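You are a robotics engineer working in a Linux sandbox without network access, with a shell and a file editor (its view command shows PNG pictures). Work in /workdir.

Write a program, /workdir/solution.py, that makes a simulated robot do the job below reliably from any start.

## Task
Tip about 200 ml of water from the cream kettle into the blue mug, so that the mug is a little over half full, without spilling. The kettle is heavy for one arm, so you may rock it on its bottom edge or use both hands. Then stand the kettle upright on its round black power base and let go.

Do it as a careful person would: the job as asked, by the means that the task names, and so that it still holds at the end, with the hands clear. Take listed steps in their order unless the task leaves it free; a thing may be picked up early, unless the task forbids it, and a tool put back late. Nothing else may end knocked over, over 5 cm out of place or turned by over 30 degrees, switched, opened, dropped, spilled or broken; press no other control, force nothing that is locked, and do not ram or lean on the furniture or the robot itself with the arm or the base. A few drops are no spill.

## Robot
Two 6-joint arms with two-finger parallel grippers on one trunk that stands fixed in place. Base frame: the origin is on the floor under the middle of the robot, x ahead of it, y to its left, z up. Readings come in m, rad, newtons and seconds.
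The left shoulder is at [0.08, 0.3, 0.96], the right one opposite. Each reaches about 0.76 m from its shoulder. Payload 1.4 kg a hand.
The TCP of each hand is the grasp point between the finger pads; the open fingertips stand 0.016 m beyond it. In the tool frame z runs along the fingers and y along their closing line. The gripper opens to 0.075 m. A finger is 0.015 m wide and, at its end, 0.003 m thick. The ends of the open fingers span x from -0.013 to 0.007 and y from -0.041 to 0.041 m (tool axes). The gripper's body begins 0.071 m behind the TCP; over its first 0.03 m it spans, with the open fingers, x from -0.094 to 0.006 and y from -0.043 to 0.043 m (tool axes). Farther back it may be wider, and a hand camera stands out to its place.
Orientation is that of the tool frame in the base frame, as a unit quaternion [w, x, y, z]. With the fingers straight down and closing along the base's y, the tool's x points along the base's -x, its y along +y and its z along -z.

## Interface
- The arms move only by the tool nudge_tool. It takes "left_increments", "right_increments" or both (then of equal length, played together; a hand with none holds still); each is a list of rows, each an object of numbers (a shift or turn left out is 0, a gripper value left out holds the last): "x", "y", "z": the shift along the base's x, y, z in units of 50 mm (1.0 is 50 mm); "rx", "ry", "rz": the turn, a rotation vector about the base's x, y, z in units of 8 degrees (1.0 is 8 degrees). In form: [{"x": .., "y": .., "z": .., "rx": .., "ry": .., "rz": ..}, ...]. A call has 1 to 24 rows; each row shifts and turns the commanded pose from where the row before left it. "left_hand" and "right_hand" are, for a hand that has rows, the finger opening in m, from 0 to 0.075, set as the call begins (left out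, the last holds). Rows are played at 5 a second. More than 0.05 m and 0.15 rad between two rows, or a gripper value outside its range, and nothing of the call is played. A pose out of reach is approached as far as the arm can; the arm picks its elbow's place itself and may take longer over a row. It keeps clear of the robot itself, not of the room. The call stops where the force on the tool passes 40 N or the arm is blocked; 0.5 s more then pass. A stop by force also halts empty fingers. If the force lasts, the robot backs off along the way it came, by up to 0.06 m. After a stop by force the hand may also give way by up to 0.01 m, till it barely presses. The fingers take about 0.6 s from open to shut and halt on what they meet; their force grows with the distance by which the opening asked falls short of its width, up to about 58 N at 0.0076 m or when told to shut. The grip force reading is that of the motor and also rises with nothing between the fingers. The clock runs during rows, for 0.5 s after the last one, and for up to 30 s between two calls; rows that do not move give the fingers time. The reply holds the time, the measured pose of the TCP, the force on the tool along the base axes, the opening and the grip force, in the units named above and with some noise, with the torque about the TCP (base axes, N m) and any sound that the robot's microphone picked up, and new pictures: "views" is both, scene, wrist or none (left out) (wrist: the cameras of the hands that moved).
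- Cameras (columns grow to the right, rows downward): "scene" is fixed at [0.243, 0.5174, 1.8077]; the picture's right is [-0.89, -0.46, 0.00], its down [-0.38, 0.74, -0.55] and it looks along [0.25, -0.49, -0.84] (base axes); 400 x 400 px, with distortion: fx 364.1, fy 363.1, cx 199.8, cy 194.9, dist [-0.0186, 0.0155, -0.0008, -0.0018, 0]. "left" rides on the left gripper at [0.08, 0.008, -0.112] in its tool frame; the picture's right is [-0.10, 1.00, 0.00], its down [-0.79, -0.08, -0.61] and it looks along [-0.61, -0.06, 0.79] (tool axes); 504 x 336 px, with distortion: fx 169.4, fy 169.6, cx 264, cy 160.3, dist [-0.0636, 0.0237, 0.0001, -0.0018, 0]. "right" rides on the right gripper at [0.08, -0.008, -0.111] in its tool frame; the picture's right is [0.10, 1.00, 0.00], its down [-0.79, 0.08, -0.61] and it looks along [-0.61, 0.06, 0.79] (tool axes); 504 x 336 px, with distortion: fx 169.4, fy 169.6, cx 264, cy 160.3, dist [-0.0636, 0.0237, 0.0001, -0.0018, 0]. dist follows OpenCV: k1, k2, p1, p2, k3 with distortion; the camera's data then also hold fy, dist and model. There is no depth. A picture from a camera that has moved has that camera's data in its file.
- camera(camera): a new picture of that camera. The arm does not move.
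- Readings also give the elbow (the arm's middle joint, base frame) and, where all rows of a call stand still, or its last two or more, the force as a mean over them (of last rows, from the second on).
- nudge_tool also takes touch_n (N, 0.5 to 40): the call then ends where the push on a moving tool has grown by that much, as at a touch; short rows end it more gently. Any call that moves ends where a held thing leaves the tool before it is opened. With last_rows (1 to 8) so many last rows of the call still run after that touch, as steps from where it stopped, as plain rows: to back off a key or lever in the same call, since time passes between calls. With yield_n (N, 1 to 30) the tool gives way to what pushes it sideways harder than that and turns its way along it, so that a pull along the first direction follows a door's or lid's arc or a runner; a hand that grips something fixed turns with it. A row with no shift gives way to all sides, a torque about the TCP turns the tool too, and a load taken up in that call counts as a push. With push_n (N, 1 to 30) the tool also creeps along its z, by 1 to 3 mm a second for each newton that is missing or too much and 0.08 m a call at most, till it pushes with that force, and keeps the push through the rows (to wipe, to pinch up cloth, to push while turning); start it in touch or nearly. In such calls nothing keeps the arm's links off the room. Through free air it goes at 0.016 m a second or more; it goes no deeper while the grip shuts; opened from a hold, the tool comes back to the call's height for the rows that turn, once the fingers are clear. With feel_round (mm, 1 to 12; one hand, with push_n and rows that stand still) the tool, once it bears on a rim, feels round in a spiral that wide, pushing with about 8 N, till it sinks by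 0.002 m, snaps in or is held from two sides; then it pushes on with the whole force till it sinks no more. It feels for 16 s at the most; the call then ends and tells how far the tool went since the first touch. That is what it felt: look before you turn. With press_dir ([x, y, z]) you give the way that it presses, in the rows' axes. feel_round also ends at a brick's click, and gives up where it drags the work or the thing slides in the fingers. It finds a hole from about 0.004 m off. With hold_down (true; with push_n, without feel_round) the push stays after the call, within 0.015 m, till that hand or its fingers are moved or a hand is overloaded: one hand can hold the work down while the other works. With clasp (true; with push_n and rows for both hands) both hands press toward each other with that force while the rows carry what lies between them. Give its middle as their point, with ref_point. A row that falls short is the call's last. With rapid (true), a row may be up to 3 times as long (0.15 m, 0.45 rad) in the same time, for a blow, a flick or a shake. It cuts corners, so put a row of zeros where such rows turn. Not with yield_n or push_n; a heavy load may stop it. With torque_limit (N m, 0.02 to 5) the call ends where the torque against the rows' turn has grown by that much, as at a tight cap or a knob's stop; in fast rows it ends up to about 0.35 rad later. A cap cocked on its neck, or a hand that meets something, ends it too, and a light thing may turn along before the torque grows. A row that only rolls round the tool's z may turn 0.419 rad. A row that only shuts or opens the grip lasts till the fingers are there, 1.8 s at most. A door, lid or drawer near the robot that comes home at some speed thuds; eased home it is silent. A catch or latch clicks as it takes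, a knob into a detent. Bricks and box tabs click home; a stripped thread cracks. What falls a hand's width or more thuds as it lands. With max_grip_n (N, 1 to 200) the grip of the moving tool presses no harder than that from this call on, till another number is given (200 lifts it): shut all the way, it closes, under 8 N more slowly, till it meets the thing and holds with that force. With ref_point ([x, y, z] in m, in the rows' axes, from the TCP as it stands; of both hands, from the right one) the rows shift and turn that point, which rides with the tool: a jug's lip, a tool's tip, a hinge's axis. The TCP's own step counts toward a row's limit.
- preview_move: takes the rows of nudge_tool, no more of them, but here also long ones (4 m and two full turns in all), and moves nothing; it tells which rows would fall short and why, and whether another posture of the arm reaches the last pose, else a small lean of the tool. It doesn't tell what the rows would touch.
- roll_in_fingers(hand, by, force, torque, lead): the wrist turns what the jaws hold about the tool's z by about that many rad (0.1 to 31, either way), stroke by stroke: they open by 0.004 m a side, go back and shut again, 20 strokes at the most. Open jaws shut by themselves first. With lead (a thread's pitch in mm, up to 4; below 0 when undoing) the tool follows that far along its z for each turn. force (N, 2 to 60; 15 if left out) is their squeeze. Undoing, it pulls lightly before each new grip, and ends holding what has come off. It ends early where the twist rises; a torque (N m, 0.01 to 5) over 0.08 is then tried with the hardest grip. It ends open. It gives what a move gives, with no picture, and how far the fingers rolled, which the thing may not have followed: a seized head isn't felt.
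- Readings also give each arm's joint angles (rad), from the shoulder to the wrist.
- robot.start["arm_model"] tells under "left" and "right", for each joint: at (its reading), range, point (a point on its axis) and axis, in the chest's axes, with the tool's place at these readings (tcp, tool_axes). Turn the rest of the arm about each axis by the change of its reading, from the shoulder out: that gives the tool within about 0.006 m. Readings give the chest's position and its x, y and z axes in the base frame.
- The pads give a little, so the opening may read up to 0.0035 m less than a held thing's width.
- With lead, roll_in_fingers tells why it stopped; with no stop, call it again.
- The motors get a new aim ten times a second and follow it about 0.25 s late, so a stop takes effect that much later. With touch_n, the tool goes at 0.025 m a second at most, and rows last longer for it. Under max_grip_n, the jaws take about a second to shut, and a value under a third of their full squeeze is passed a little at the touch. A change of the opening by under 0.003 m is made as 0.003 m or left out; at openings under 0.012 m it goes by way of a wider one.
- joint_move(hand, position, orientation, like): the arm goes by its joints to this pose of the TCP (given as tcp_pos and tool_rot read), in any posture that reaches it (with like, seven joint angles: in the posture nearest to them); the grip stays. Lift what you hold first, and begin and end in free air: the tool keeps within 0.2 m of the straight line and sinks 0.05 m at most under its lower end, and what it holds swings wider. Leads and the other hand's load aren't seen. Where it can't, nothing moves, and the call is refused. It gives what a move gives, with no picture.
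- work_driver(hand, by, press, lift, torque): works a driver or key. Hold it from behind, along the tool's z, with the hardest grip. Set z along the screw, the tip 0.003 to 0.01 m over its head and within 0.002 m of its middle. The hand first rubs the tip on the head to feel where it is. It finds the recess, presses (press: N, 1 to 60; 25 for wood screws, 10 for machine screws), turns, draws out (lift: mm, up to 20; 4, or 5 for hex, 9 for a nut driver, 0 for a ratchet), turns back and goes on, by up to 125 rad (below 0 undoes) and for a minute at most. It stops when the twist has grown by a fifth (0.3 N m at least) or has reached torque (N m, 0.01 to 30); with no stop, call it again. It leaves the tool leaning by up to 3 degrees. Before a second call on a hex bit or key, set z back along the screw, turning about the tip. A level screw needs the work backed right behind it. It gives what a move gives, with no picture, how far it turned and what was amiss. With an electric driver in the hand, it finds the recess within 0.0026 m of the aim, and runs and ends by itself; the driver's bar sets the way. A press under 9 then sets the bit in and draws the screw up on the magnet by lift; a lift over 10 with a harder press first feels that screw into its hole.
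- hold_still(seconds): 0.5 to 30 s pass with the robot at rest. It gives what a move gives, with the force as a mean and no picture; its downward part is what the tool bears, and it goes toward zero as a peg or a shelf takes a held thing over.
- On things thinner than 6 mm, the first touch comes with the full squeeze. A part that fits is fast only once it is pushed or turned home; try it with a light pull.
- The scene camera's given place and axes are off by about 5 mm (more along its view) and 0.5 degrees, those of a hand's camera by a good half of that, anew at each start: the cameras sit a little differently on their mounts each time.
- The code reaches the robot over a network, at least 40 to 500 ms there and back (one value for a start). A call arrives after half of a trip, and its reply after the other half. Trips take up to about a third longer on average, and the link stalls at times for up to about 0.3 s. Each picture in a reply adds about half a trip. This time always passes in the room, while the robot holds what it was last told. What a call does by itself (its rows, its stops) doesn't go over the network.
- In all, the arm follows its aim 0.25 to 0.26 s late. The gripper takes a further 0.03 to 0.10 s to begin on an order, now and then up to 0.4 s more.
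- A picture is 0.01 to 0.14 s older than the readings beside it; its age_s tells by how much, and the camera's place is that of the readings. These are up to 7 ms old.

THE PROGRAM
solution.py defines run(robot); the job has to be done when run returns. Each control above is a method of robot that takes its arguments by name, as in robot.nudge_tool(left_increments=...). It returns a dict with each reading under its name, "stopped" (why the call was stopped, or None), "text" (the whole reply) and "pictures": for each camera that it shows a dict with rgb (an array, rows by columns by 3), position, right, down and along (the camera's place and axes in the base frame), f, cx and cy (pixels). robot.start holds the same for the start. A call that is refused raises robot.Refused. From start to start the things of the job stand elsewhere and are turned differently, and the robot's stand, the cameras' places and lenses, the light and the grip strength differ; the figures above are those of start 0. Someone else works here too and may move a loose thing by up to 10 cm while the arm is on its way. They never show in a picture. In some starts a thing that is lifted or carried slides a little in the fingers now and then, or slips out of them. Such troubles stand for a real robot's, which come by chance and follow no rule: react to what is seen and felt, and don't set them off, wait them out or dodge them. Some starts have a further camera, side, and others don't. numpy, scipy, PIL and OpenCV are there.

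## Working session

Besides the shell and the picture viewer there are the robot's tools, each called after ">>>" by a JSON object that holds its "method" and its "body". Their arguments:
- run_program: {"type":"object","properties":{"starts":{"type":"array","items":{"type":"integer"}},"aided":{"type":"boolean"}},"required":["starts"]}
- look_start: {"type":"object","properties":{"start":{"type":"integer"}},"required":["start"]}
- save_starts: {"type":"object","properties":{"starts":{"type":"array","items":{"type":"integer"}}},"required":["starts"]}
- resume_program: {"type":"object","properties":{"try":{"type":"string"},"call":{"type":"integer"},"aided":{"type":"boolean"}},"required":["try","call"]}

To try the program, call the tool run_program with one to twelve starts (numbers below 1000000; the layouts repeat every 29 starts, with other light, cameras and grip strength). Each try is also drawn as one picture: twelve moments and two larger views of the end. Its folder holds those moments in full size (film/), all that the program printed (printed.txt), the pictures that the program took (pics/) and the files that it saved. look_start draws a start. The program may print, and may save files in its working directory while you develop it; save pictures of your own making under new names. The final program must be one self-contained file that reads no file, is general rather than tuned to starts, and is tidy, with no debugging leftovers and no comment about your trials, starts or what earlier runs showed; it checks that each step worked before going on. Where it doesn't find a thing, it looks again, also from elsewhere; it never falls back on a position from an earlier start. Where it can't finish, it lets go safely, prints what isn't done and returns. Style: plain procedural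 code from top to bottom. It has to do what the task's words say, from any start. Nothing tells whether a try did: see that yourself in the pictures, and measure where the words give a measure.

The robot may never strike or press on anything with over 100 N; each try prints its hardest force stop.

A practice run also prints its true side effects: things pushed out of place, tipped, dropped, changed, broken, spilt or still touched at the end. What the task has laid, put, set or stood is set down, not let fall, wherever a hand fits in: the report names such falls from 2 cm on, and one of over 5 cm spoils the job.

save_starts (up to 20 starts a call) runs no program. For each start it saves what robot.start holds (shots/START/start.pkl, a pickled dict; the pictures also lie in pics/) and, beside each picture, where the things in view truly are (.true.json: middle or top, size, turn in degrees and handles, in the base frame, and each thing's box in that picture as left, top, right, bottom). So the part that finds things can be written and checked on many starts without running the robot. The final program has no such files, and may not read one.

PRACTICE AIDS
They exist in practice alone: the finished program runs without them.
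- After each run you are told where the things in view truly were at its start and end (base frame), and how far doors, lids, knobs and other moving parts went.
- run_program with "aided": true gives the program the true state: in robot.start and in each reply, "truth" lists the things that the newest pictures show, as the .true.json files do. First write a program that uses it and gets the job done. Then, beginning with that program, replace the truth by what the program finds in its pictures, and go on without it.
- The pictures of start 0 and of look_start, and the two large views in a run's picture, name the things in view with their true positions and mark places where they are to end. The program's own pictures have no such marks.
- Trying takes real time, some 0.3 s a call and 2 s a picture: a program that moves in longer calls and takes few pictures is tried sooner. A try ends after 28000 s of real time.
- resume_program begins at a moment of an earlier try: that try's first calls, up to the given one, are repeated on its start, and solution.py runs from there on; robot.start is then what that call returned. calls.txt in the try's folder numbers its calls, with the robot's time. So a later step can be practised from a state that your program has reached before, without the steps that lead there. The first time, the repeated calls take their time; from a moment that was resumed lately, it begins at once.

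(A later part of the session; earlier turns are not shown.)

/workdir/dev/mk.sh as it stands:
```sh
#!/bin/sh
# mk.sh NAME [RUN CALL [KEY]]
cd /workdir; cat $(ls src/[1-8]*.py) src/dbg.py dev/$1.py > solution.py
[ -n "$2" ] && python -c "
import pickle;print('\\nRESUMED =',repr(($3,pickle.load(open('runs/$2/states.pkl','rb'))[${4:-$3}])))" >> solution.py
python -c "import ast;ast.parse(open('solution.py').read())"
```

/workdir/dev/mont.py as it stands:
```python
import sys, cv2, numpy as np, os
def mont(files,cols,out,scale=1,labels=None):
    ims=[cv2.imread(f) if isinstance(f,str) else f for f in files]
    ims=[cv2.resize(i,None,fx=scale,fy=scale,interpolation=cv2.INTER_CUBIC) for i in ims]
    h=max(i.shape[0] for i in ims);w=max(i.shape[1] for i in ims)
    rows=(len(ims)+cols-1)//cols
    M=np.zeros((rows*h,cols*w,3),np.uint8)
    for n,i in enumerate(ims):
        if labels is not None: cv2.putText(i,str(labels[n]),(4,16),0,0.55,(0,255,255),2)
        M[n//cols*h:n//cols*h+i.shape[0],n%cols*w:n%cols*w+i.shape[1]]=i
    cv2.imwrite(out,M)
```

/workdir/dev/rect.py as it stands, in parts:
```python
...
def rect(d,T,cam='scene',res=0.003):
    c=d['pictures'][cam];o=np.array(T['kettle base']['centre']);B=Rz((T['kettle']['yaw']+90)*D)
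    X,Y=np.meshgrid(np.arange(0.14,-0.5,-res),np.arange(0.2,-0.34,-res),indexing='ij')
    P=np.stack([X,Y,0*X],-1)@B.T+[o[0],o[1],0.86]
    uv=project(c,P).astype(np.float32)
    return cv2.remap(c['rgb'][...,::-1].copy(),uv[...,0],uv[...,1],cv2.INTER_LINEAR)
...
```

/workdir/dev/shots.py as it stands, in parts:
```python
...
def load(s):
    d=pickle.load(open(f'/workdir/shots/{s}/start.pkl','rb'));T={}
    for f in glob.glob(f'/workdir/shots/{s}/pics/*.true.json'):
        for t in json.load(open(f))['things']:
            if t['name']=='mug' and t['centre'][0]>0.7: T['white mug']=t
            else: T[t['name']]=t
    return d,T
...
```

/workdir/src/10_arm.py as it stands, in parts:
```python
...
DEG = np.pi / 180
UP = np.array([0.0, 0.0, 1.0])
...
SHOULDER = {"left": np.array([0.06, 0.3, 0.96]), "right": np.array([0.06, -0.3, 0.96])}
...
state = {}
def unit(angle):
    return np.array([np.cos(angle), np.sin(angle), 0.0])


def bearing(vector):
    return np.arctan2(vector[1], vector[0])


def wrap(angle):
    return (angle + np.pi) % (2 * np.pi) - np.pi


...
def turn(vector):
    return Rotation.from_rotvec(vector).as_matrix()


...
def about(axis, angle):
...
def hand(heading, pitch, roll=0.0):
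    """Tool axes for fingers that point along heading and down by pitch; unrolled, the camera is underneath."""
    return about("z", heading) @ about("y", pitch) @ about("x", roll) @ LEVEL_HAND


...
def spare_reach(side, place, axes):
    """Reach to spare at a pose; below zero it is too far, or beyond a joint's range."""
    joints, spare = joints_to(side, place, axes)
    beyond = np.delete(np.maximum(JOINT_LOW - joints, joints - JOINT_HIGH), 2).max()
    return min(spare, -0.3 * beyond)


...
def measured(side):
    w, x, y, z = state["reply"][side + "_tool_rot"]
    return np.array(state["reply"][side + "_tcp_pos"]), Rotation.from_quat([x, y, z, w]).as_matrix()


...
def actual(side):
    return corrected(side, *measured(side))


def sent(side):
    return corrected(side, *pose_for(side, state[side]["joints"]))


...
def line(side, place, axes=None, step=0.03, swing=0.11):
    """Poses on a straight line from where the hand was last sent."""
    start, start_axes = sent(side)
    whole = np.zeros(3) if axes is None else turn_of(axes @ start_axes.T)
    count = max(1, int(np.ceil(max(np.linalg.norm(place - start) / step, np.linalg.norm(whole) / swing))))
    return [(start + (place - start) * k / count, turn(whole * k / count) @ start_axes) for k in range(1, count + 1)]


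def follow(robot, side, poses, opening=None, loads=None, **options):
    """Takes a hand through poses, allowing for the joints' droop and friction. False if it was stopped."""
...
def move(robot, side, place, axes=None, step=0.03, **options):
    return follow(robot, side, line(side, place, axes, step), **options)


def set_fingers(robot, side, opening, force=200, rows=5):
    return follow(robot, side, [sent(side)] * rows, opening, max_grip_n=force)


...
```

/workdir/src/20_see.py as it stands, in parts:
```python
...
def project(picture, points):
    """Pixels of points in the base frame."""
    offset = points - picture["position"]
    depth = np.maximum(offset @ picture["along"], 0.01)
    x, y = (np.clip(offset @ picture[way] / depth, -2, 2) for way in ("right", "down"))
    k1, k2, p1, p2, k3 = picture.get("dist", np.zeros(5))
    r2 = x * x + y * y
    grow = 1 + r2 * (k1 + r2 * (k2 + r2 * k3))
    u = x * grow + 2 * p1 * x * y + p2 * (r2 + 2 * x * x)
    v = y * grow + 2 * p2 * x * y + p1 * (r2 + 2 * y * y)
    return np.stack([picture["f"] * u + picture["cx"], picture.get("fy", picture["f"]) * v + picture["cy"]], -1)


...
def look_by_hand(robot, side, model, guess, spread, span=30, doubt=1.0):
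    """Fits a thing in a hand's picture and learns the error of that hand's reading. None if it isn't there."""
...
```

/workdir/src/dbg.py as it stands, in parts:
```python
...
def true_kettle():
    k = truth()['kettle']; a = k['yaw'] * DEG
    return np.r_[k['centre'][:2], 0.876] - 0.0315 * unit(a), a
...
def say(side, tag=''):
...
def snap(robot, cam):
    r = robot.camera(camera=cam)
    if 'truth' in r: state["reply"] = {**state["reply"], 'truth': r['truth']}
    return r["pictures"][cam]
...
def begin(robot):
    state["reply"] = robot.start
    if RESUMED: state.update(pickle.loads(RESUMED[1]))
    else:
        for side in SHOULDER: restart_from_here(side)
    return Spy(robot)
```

View /workdir/view/a.png

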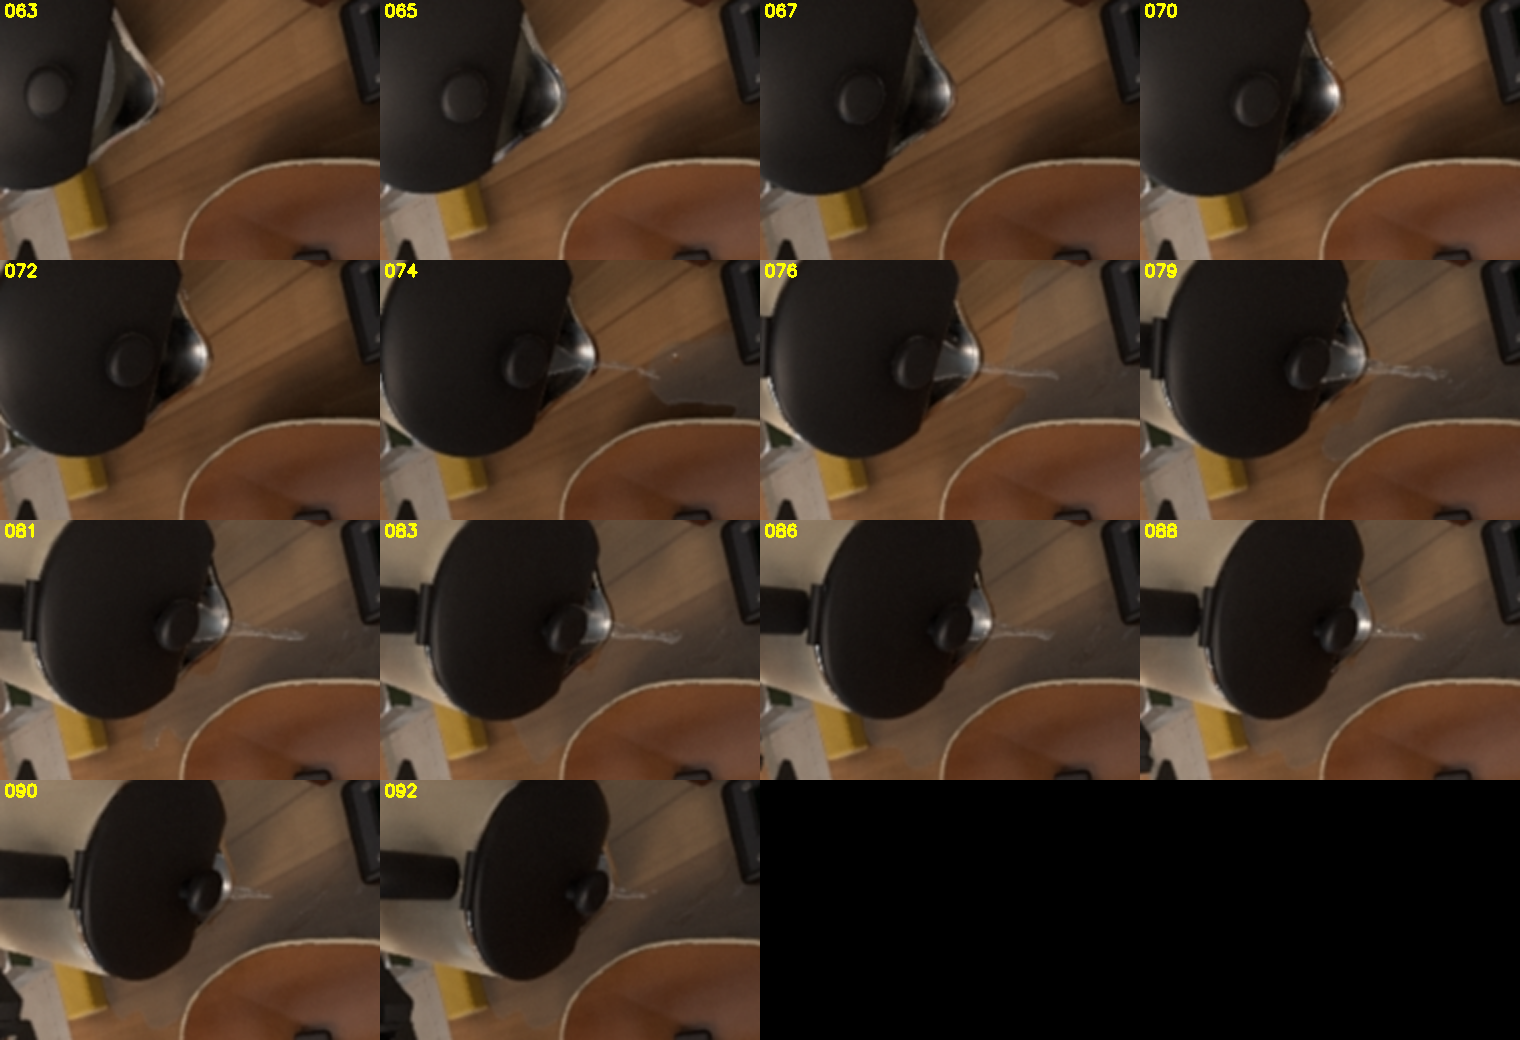

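```bash
cd /workdir; python dev/m.py a 2 1.8 runs/029_start1/pics/000_scene.png runs/029_start1/pics/000_side.png 2>&1 | tail -1; cat dev/m.py dev/feas.py | head -90
```

```text
import sys,glob,os,cv2
sys.path.insert(0,'/workdir/dev')
from mont import mont
# usage: m.py out cols scale files...
out,cols,scale=sys.argv[1],int(sys.argv[2]),float(sys.argv[3]);fs=sys.argv[4:]
mont(fs,cols,f'/workdir/view/{out}.png',scale,[os.path.basename(f)[:-4] for f in fs])
import sys; sys.path.insert(0,'/workdir/dev')
from lib import *
import itertools
ST={'A1':((0.772,0.161),-45),'A2':((0.772,0.091),-45),'B1':((0.76,0.118),-90),'B2':((0.76,0.018),-90),'B3':((0.81,0.118),-90),'B4':((0.76,0.068),-90),'B5':((0.76,-0.032),-90)}
def bench(st):
    c,y=ST[st];R=Rz((y+90)*D);return np.r_[c,0],R
LIM=np.array([[-150,150],[-88,118],[2,175],[-88,88],[-88,88],[-118,118]])*D
def rock(c,phi,th,G,R0):
    "c axis foot, phi pour dir; G in kettle frame"
    K=Rz(phi);T=Ry(th);P=np.array([0.072,0,0])
    return c+K@(P+T@(G-P)),K@T@R0
FING=np.array([[x,s*(0.0115+t),z] for s in(-1,1) for (t,z,xs) in((0.003,0.016,(-.007,.007)),(0.012,0,(-.01,.008)),(0.022,-0.02,(-.015,.01)),(0.033,-0.04,(-.02,.015)),(0.04,-0.055,(-.025,.02)),(0.04,-0.08,(-.03,.03)),(0.04,-0.10,(-.03,.03))) for x in xs]+[[0.1,s*0.025,-0.11] for s in(-1,1)])
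def clear(G,R0):
    P=G+FING@R0.T
    return (np.hypot(P[:,0],P[:,1])-(0.078-0.016*P[:,2]/0.196)).min()
def best(c,phi,thmax=58):
    out=[]
    for psi in range(-40,31,10):
        for pit in (-10,0,10,20):
            for h in (0.09,0.12,0.145):
                G=np.array([-0.123,0,h]);R0=ori((90-psi)*D,pit*D)
                cl=clear(G,R0)
                if cl<0.003: continue
                if (G+FING@R0.T)[:,2].min()<-0.016+0.015: continue
                m=min(ik('left',*rock(c,phi,t*D,G,R0))[1] for t in (0,20,40,thmax))
                out.append((round(m*1000),psi,pit,h,round(cl*1000)))
    return max(out)
if __name__=='__main__':
    for st in ST:
        o,B=bench(st);print(st)
        for d in ((0,0),(0,0.03),(-0.03,0.03),(-0.04,0.05),(-0.06,0.03),(-0.06,0.06)):
            s=f'  d={d}'
            for phi in (-160,-145,-135,-125,-115):
                c=o+B@np.r_[d,0.876];ph=phi*D+np.arctan2(B[1,0],B[0,0])
                s+=f'  {phi}:{best(c,ph)[:4]}'
            print(s)
```

View /workdir/view/a.png

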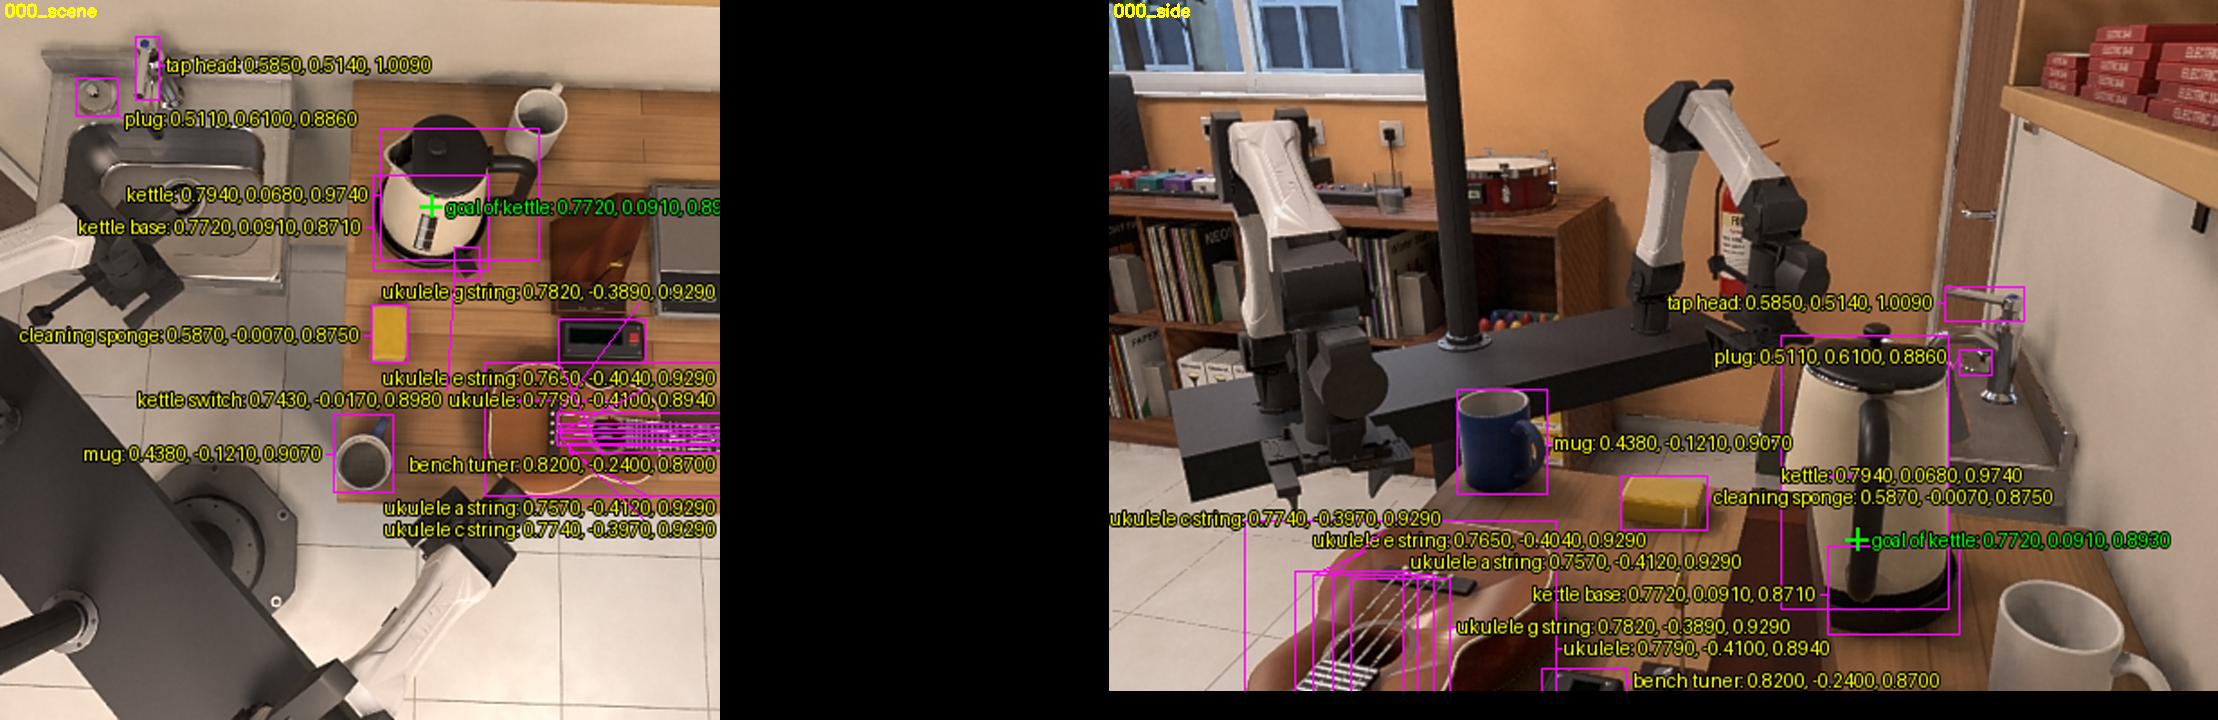

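```bash
cd /workdir; cat dev/rect.py dev/shots.py; cat > dev/rect2.py <<'E'
import sys,pickle,json,numpy as np,cv2
sys.path.insert(0,'/workdir/dev')
exec(open('/workdir/src/10_arm.py').read()+open('/workdir/src/20_see.py').read())
def bench_frame(n):
    T=json.load(open(f'/workdir/shots/{n}/pics/000_scene.true.json'))
    T=T if isinstance(T,list) else T['things']
    b=[t for t in T if t['name']=='kettle base'][0]
    return np.r_[b['centre'][:2],0],about('z',(b['yaw']+90)*DEG)
def rect(n,cam='scene',z=0.86,res=0.002,X=(-0.65,0.3),Y=(-0.35,0.7)):
    s=pickle.load(open(f'/workdir/shots/{n}/start.pkl','rb'));p=s['pictures'][cam]
    p={k:(np.array(v,float) if k in('position','right','down','along') else v) for k,v in p.items()}
    o,B=bench_frame(n)
    xs=np.arange(X[1],X[0],-res);ys=np.arange(Y[1],Y[0],-res)
    G=np.stack([*np.meshgrid(xs,ys,indexing='ij'),np.full((len(xs),len(ys)),z)],-1)@B.T+o
    px=project(p,G).astype(np.float32)
    im=cv2.remap(np.ascontiguousarray(p['rgb'][...,::-1]),px[...,0],px[...,1],cv2.INTER_CUBIC)
    for x in np.arange(-0.6,0.3,0.1):
        r=int((X[1]-x)/res);cv2.putText(im,f'{x:.1f}',(2,r+4),0,0.35,(0,255,255))
        for y in np.arange(-0.3,0.7,0.1):
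            c=int((Y[1]-y)/res);cv2.circle(im,(c,r),1,(0,255,255),-1);cv2.putText(im,f'{y:.1f}',(c-10,10),0,0.35,(0,255,255))
    return im
if __name__=='__main__':
    ims=[rect(int(n)) for n in sys.argv[1:]]
    cv2.imwrite('/workdir/view/a.png',np.vstack([np.hstack(ims[i:i+3]) for i in range(0,len(ims),3)]))
E
python dev/rect2.py 1 2 0 6 17 14
```

```text
import sys; sys.path.insert(0,'/workdir/dev')
from lib import *
from shots import *
from mont import mont
def rect(d,T,cam='scene',res=0.003):
    c=d['pictures'][cam];o=np.array(T['kettle base']['centre']);B=Rz((T['kettle']['yaw']+90)*D)
    X,Y=np.meshgrid(np.arange(0.14,-0.5,-res),np.arange(0.2,-0.34,-res),indexing='ij')
    P=np.stack([X,Y,0*X],-1)@B.T+[o[0],o[1],0.86]
    uv=project(c,P).astype(np.float32)
    return cv2.remap(c['rgb'][...,::-1].copy(),uv[...,0],uv[...,1],cv2.INTER_LINEAR)
if __name__=='__main__':
    ims=[rect(*load(s)) for s in range(40)]
    mont(ims,10,'view/a.png',1,list(range(40)))
import pickle,json,glob,numpy as np
def load(s):
    d=pickle.load(open(f'/workdir/shots/{s}/start.pkl','rb'));T={}
    for f in glob.glob(f'/workdir/shots/{s}/pics/*.true.json'):
        for t in json.load(open(f))['things']:
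            if t['name']=='mug' and t['centre'][0]>0.7: T['white mug']=t
            else: T[t['name']]=t
    return d,T
def loadpic(path):
    import cv2
    c=json.load(open(path+'.json'))
    for k in('position','right','down','along'): c[k]=np.array(c[k])
    c['rgb']=cv2.imread(path+'.png')[...,::-1].copy();return c
def mugaxis(m):
    a=np.radians(m['yaw']);return np.array(m['centre'][:2])-0.019*np.array([np.cos(a),np.sin(a)])
```

View /workdir/view/a.png

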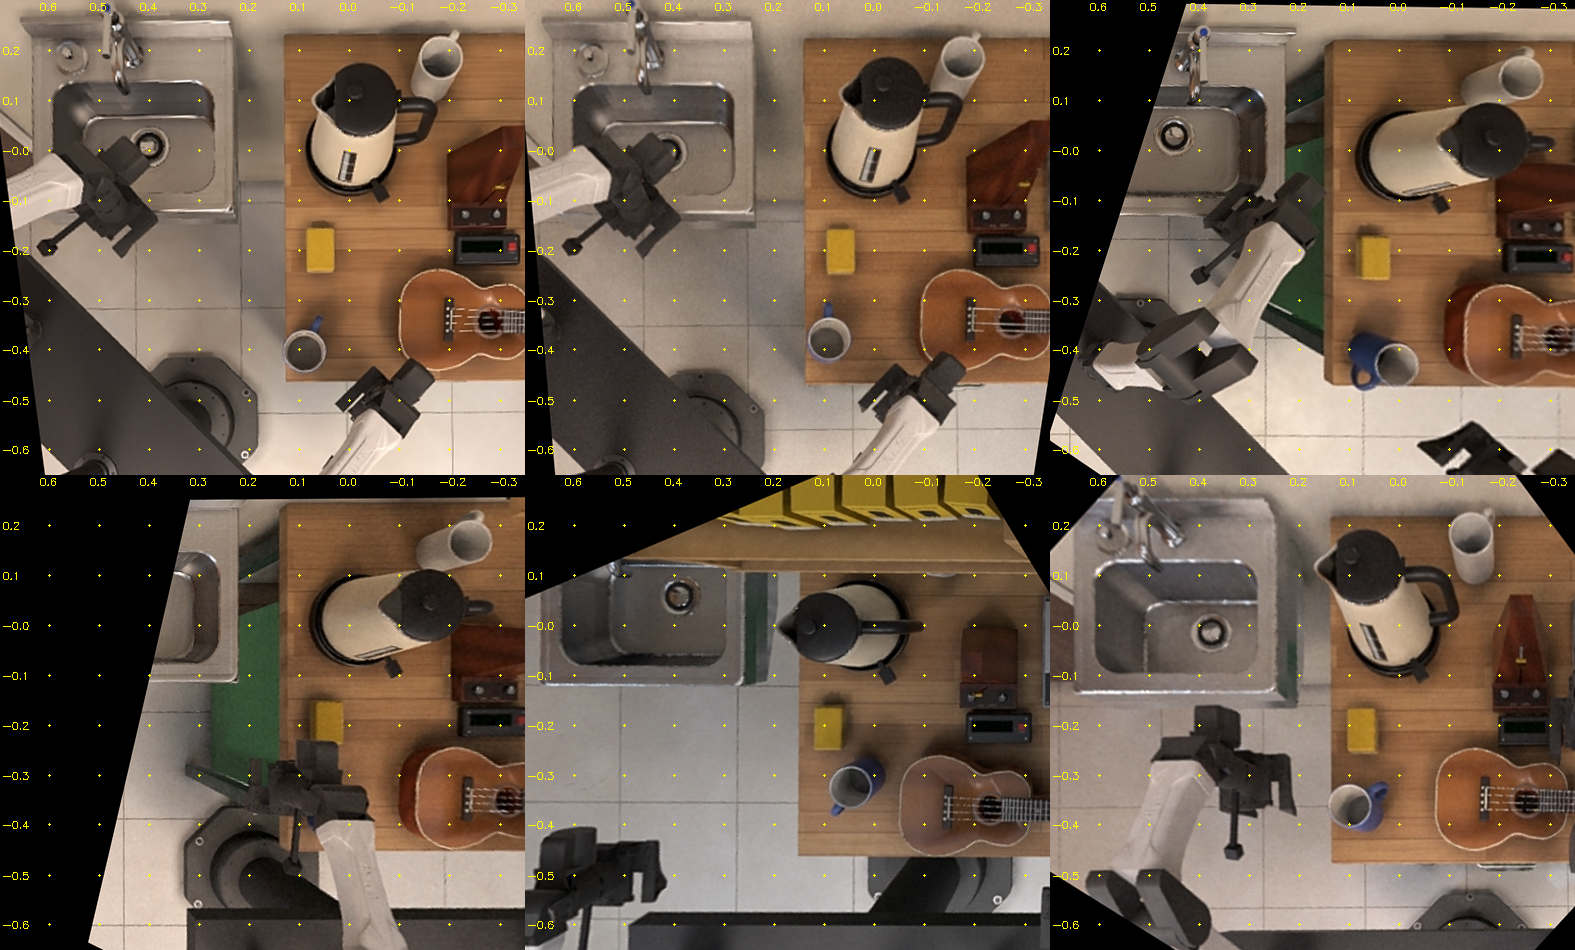

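```bash
cd /workdir; cat > dev/common.py <<'E'

def knob_of(c, a):
    k = c - 0.013 * unit(a); k[2] = 1.088
    return k
def knob_pose(side, knob, off):
    h = bearing(knob - SHOULDER[side]) + off
    for p in np.arange(5, -8.5, -1) * DEG:
        R = hand(h, p); place = knob - 0.002 * R[:, 2]
        if spare_reach(side, place, R) > 0.006: break
    return place, R
def span(side, knob):
    for off in np.arange(32, -1, -2) * DEG:
        if spare_reach(side, *knob_pose(side, knob, off)) > 0.003: break
    return off
def relax(robot, side):
    p, R = actual(side); w = sent(side)
    follow(robot, side, [(np.r_[p[:2], w[0][2]], w[1])] * 2)
def drag(robot, side, d):
    p, R = sent(side); u = d / np.linalg.norm(d); n = int(np.linalg.norm(d) / 0.004) + 1
    follow(robot, side, [(p + d * k / n, R) for k in range(1, n + 1)], loads=[np.r_[min(k, 4) * 1.2 * u - 1.5 * UP, 0, 0, 0] for k in range(1, n + 1)])
    follow(robot, side, [sent(side)] * 2)
def raise_arms(robot):
    for side in SHOULDER:
        p = measured(side)[0]
        move(robot, side, np.r_[p[:2], max(p[2], 0.98)])
        move(robot, side, np.r_[0.36, SHOULDER[side][1], 1.12], hand(0, 50 * DEG))
def aided_turn(robot, side, shift, want):
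    c0, a0 = true_kettle()
    knob = knob_of(c0, a0); p, R = knob_pose(side, knob, 0)
    move(robot, side, p - 0.09 * R[:, 2] + 0.035 * UP, R, opening=0.06)
    move(robot, side, p + 0.025 * UP, step=0.015); move(robot, side, p - 0.008 * UP, step=0.008)
    set_fingers(robot, side, 0.0); relax(robot, side)
    if np.linalg.norm(shift) > 0: drag(robot, side, shift * (1 + 0.0075 / np.linalg.norm(shift)))
    for stroke in range(5):
        c, a = true_kettle(); left = wrap(want - a)
        if left < 3 * DEG: break
        knob = knob_of(c, a); half = min(span(side, knob), left / 2)
        set_fingers(robot, side, 0.04, rows=2)
        p, R = knob_pose(side, knob, -half); p = p - 0.004 * UP
        follow(robot, side, line(side, p, R))
        set_fingers(robot, side, 0.0, rows=4); relax(robot, side)
        p, R = sent(side); c = p + 0.013 * unit(a) + 0.002 * R[:, 2]
        n = int(2 * half / (3 * DEG)) + 1
        Q = [about('z', 2 * half * k / n) for k in range(1, n + 1)]
        follow(robot, side, [(c + q @ (p - c), q @ R) for q in Q] + [(c + Q[-1] @ (p - c), Q[-1] @ R)], loads=[np.r_[0, 0, 0, 0, 0, 0.3]] * n + [np.zeros(6)])
    set_fingers(robot, side, 0.06, rows=3)
    p, R = sent(side); move(robot, side, p + 0.035 * UP - 0.02 * R[:, 2], step=0.015); move(robot, side, p + 0.04 * UP - 0.12 * R[:, 2])
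E
cat > dev/e17.py <<'E'
def run(robot):
    robot = begin(robot); snap(robot, 'scene')
    c0, a0 = true_kettle(); b = a0 + np.pi / 2; B = about('z', b); A = b > 0.3
    raise_arms(robot); side = 'left'
    aided_turn(robot, side, B @ ([-0.02, 0.03, 0] if A else [-0.052, 0.038, 0]), b + (25 if A else 52) * DEG)
    c, a = true_kettle(); phi = a + np.pi
    move(robot, 'left', np.array([0.55, 0.38, 1.12]), hand(0, 10 * DEG))
    K = np.r_[c[:2], phi, 0, 0]; sp = [0, 0, 0, 0.004, 0.004]
    bar = c + 0.124 * unit(a) + 0.12 * UP; R = hand(phi + 85 * DEG, -10 * DEG)
    move(robot, side, bar - 0.12 * R[:, 2] + 0.01 * UP, hand(phi + 85 * DEG, 20 * DEG)); look_by_hand(robot, side, standing_kettle, K, sp)
    move(robot, side, bar - 0.05 * R[:, 2], R, opening=0.05)
    move(robot, side, bar + 0.004 * R[:, 2], R, step=0.01)
    set_fingers(robot, side, 0.0); say(side, 'grip')
    p0, R0 = actual(side); piv = c + 0.08 * unit(phi); ax = unit(phi + np.pi / 2)
    def pose(t): Q = turn(ax * t); return piv + Q @ (p0 - piv), Q @ R0
    def load(t):
        tan = np.cross(ax, pose(t)[0] - piv); return np.r_[tan / np.linalg.norm(tan) * 5 * (1 - t / (36 * DEG)) * min(1, t / (4 * DEG)), 0, 0, 0]
    t = 0
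    for t1 in (46, 92):
        T = np.arange(t + 2, t1 + 0.1, 2.0) * DEG; t = t1
        follow(robot, side, [pose(x) for x in T], loads=[load(x) for x in T])
    state['reply'] = robot.hold_still(seconds=8); snap(robot, 'scene'); say(side, 'end')
E
sed -i 's#src/dbg.py dev/\$1.py#src/dbg.py dev/common.py dev/$1.py#' dev/mk.sh; sh dev/mk.sh e17
```

```text
(no output)
```

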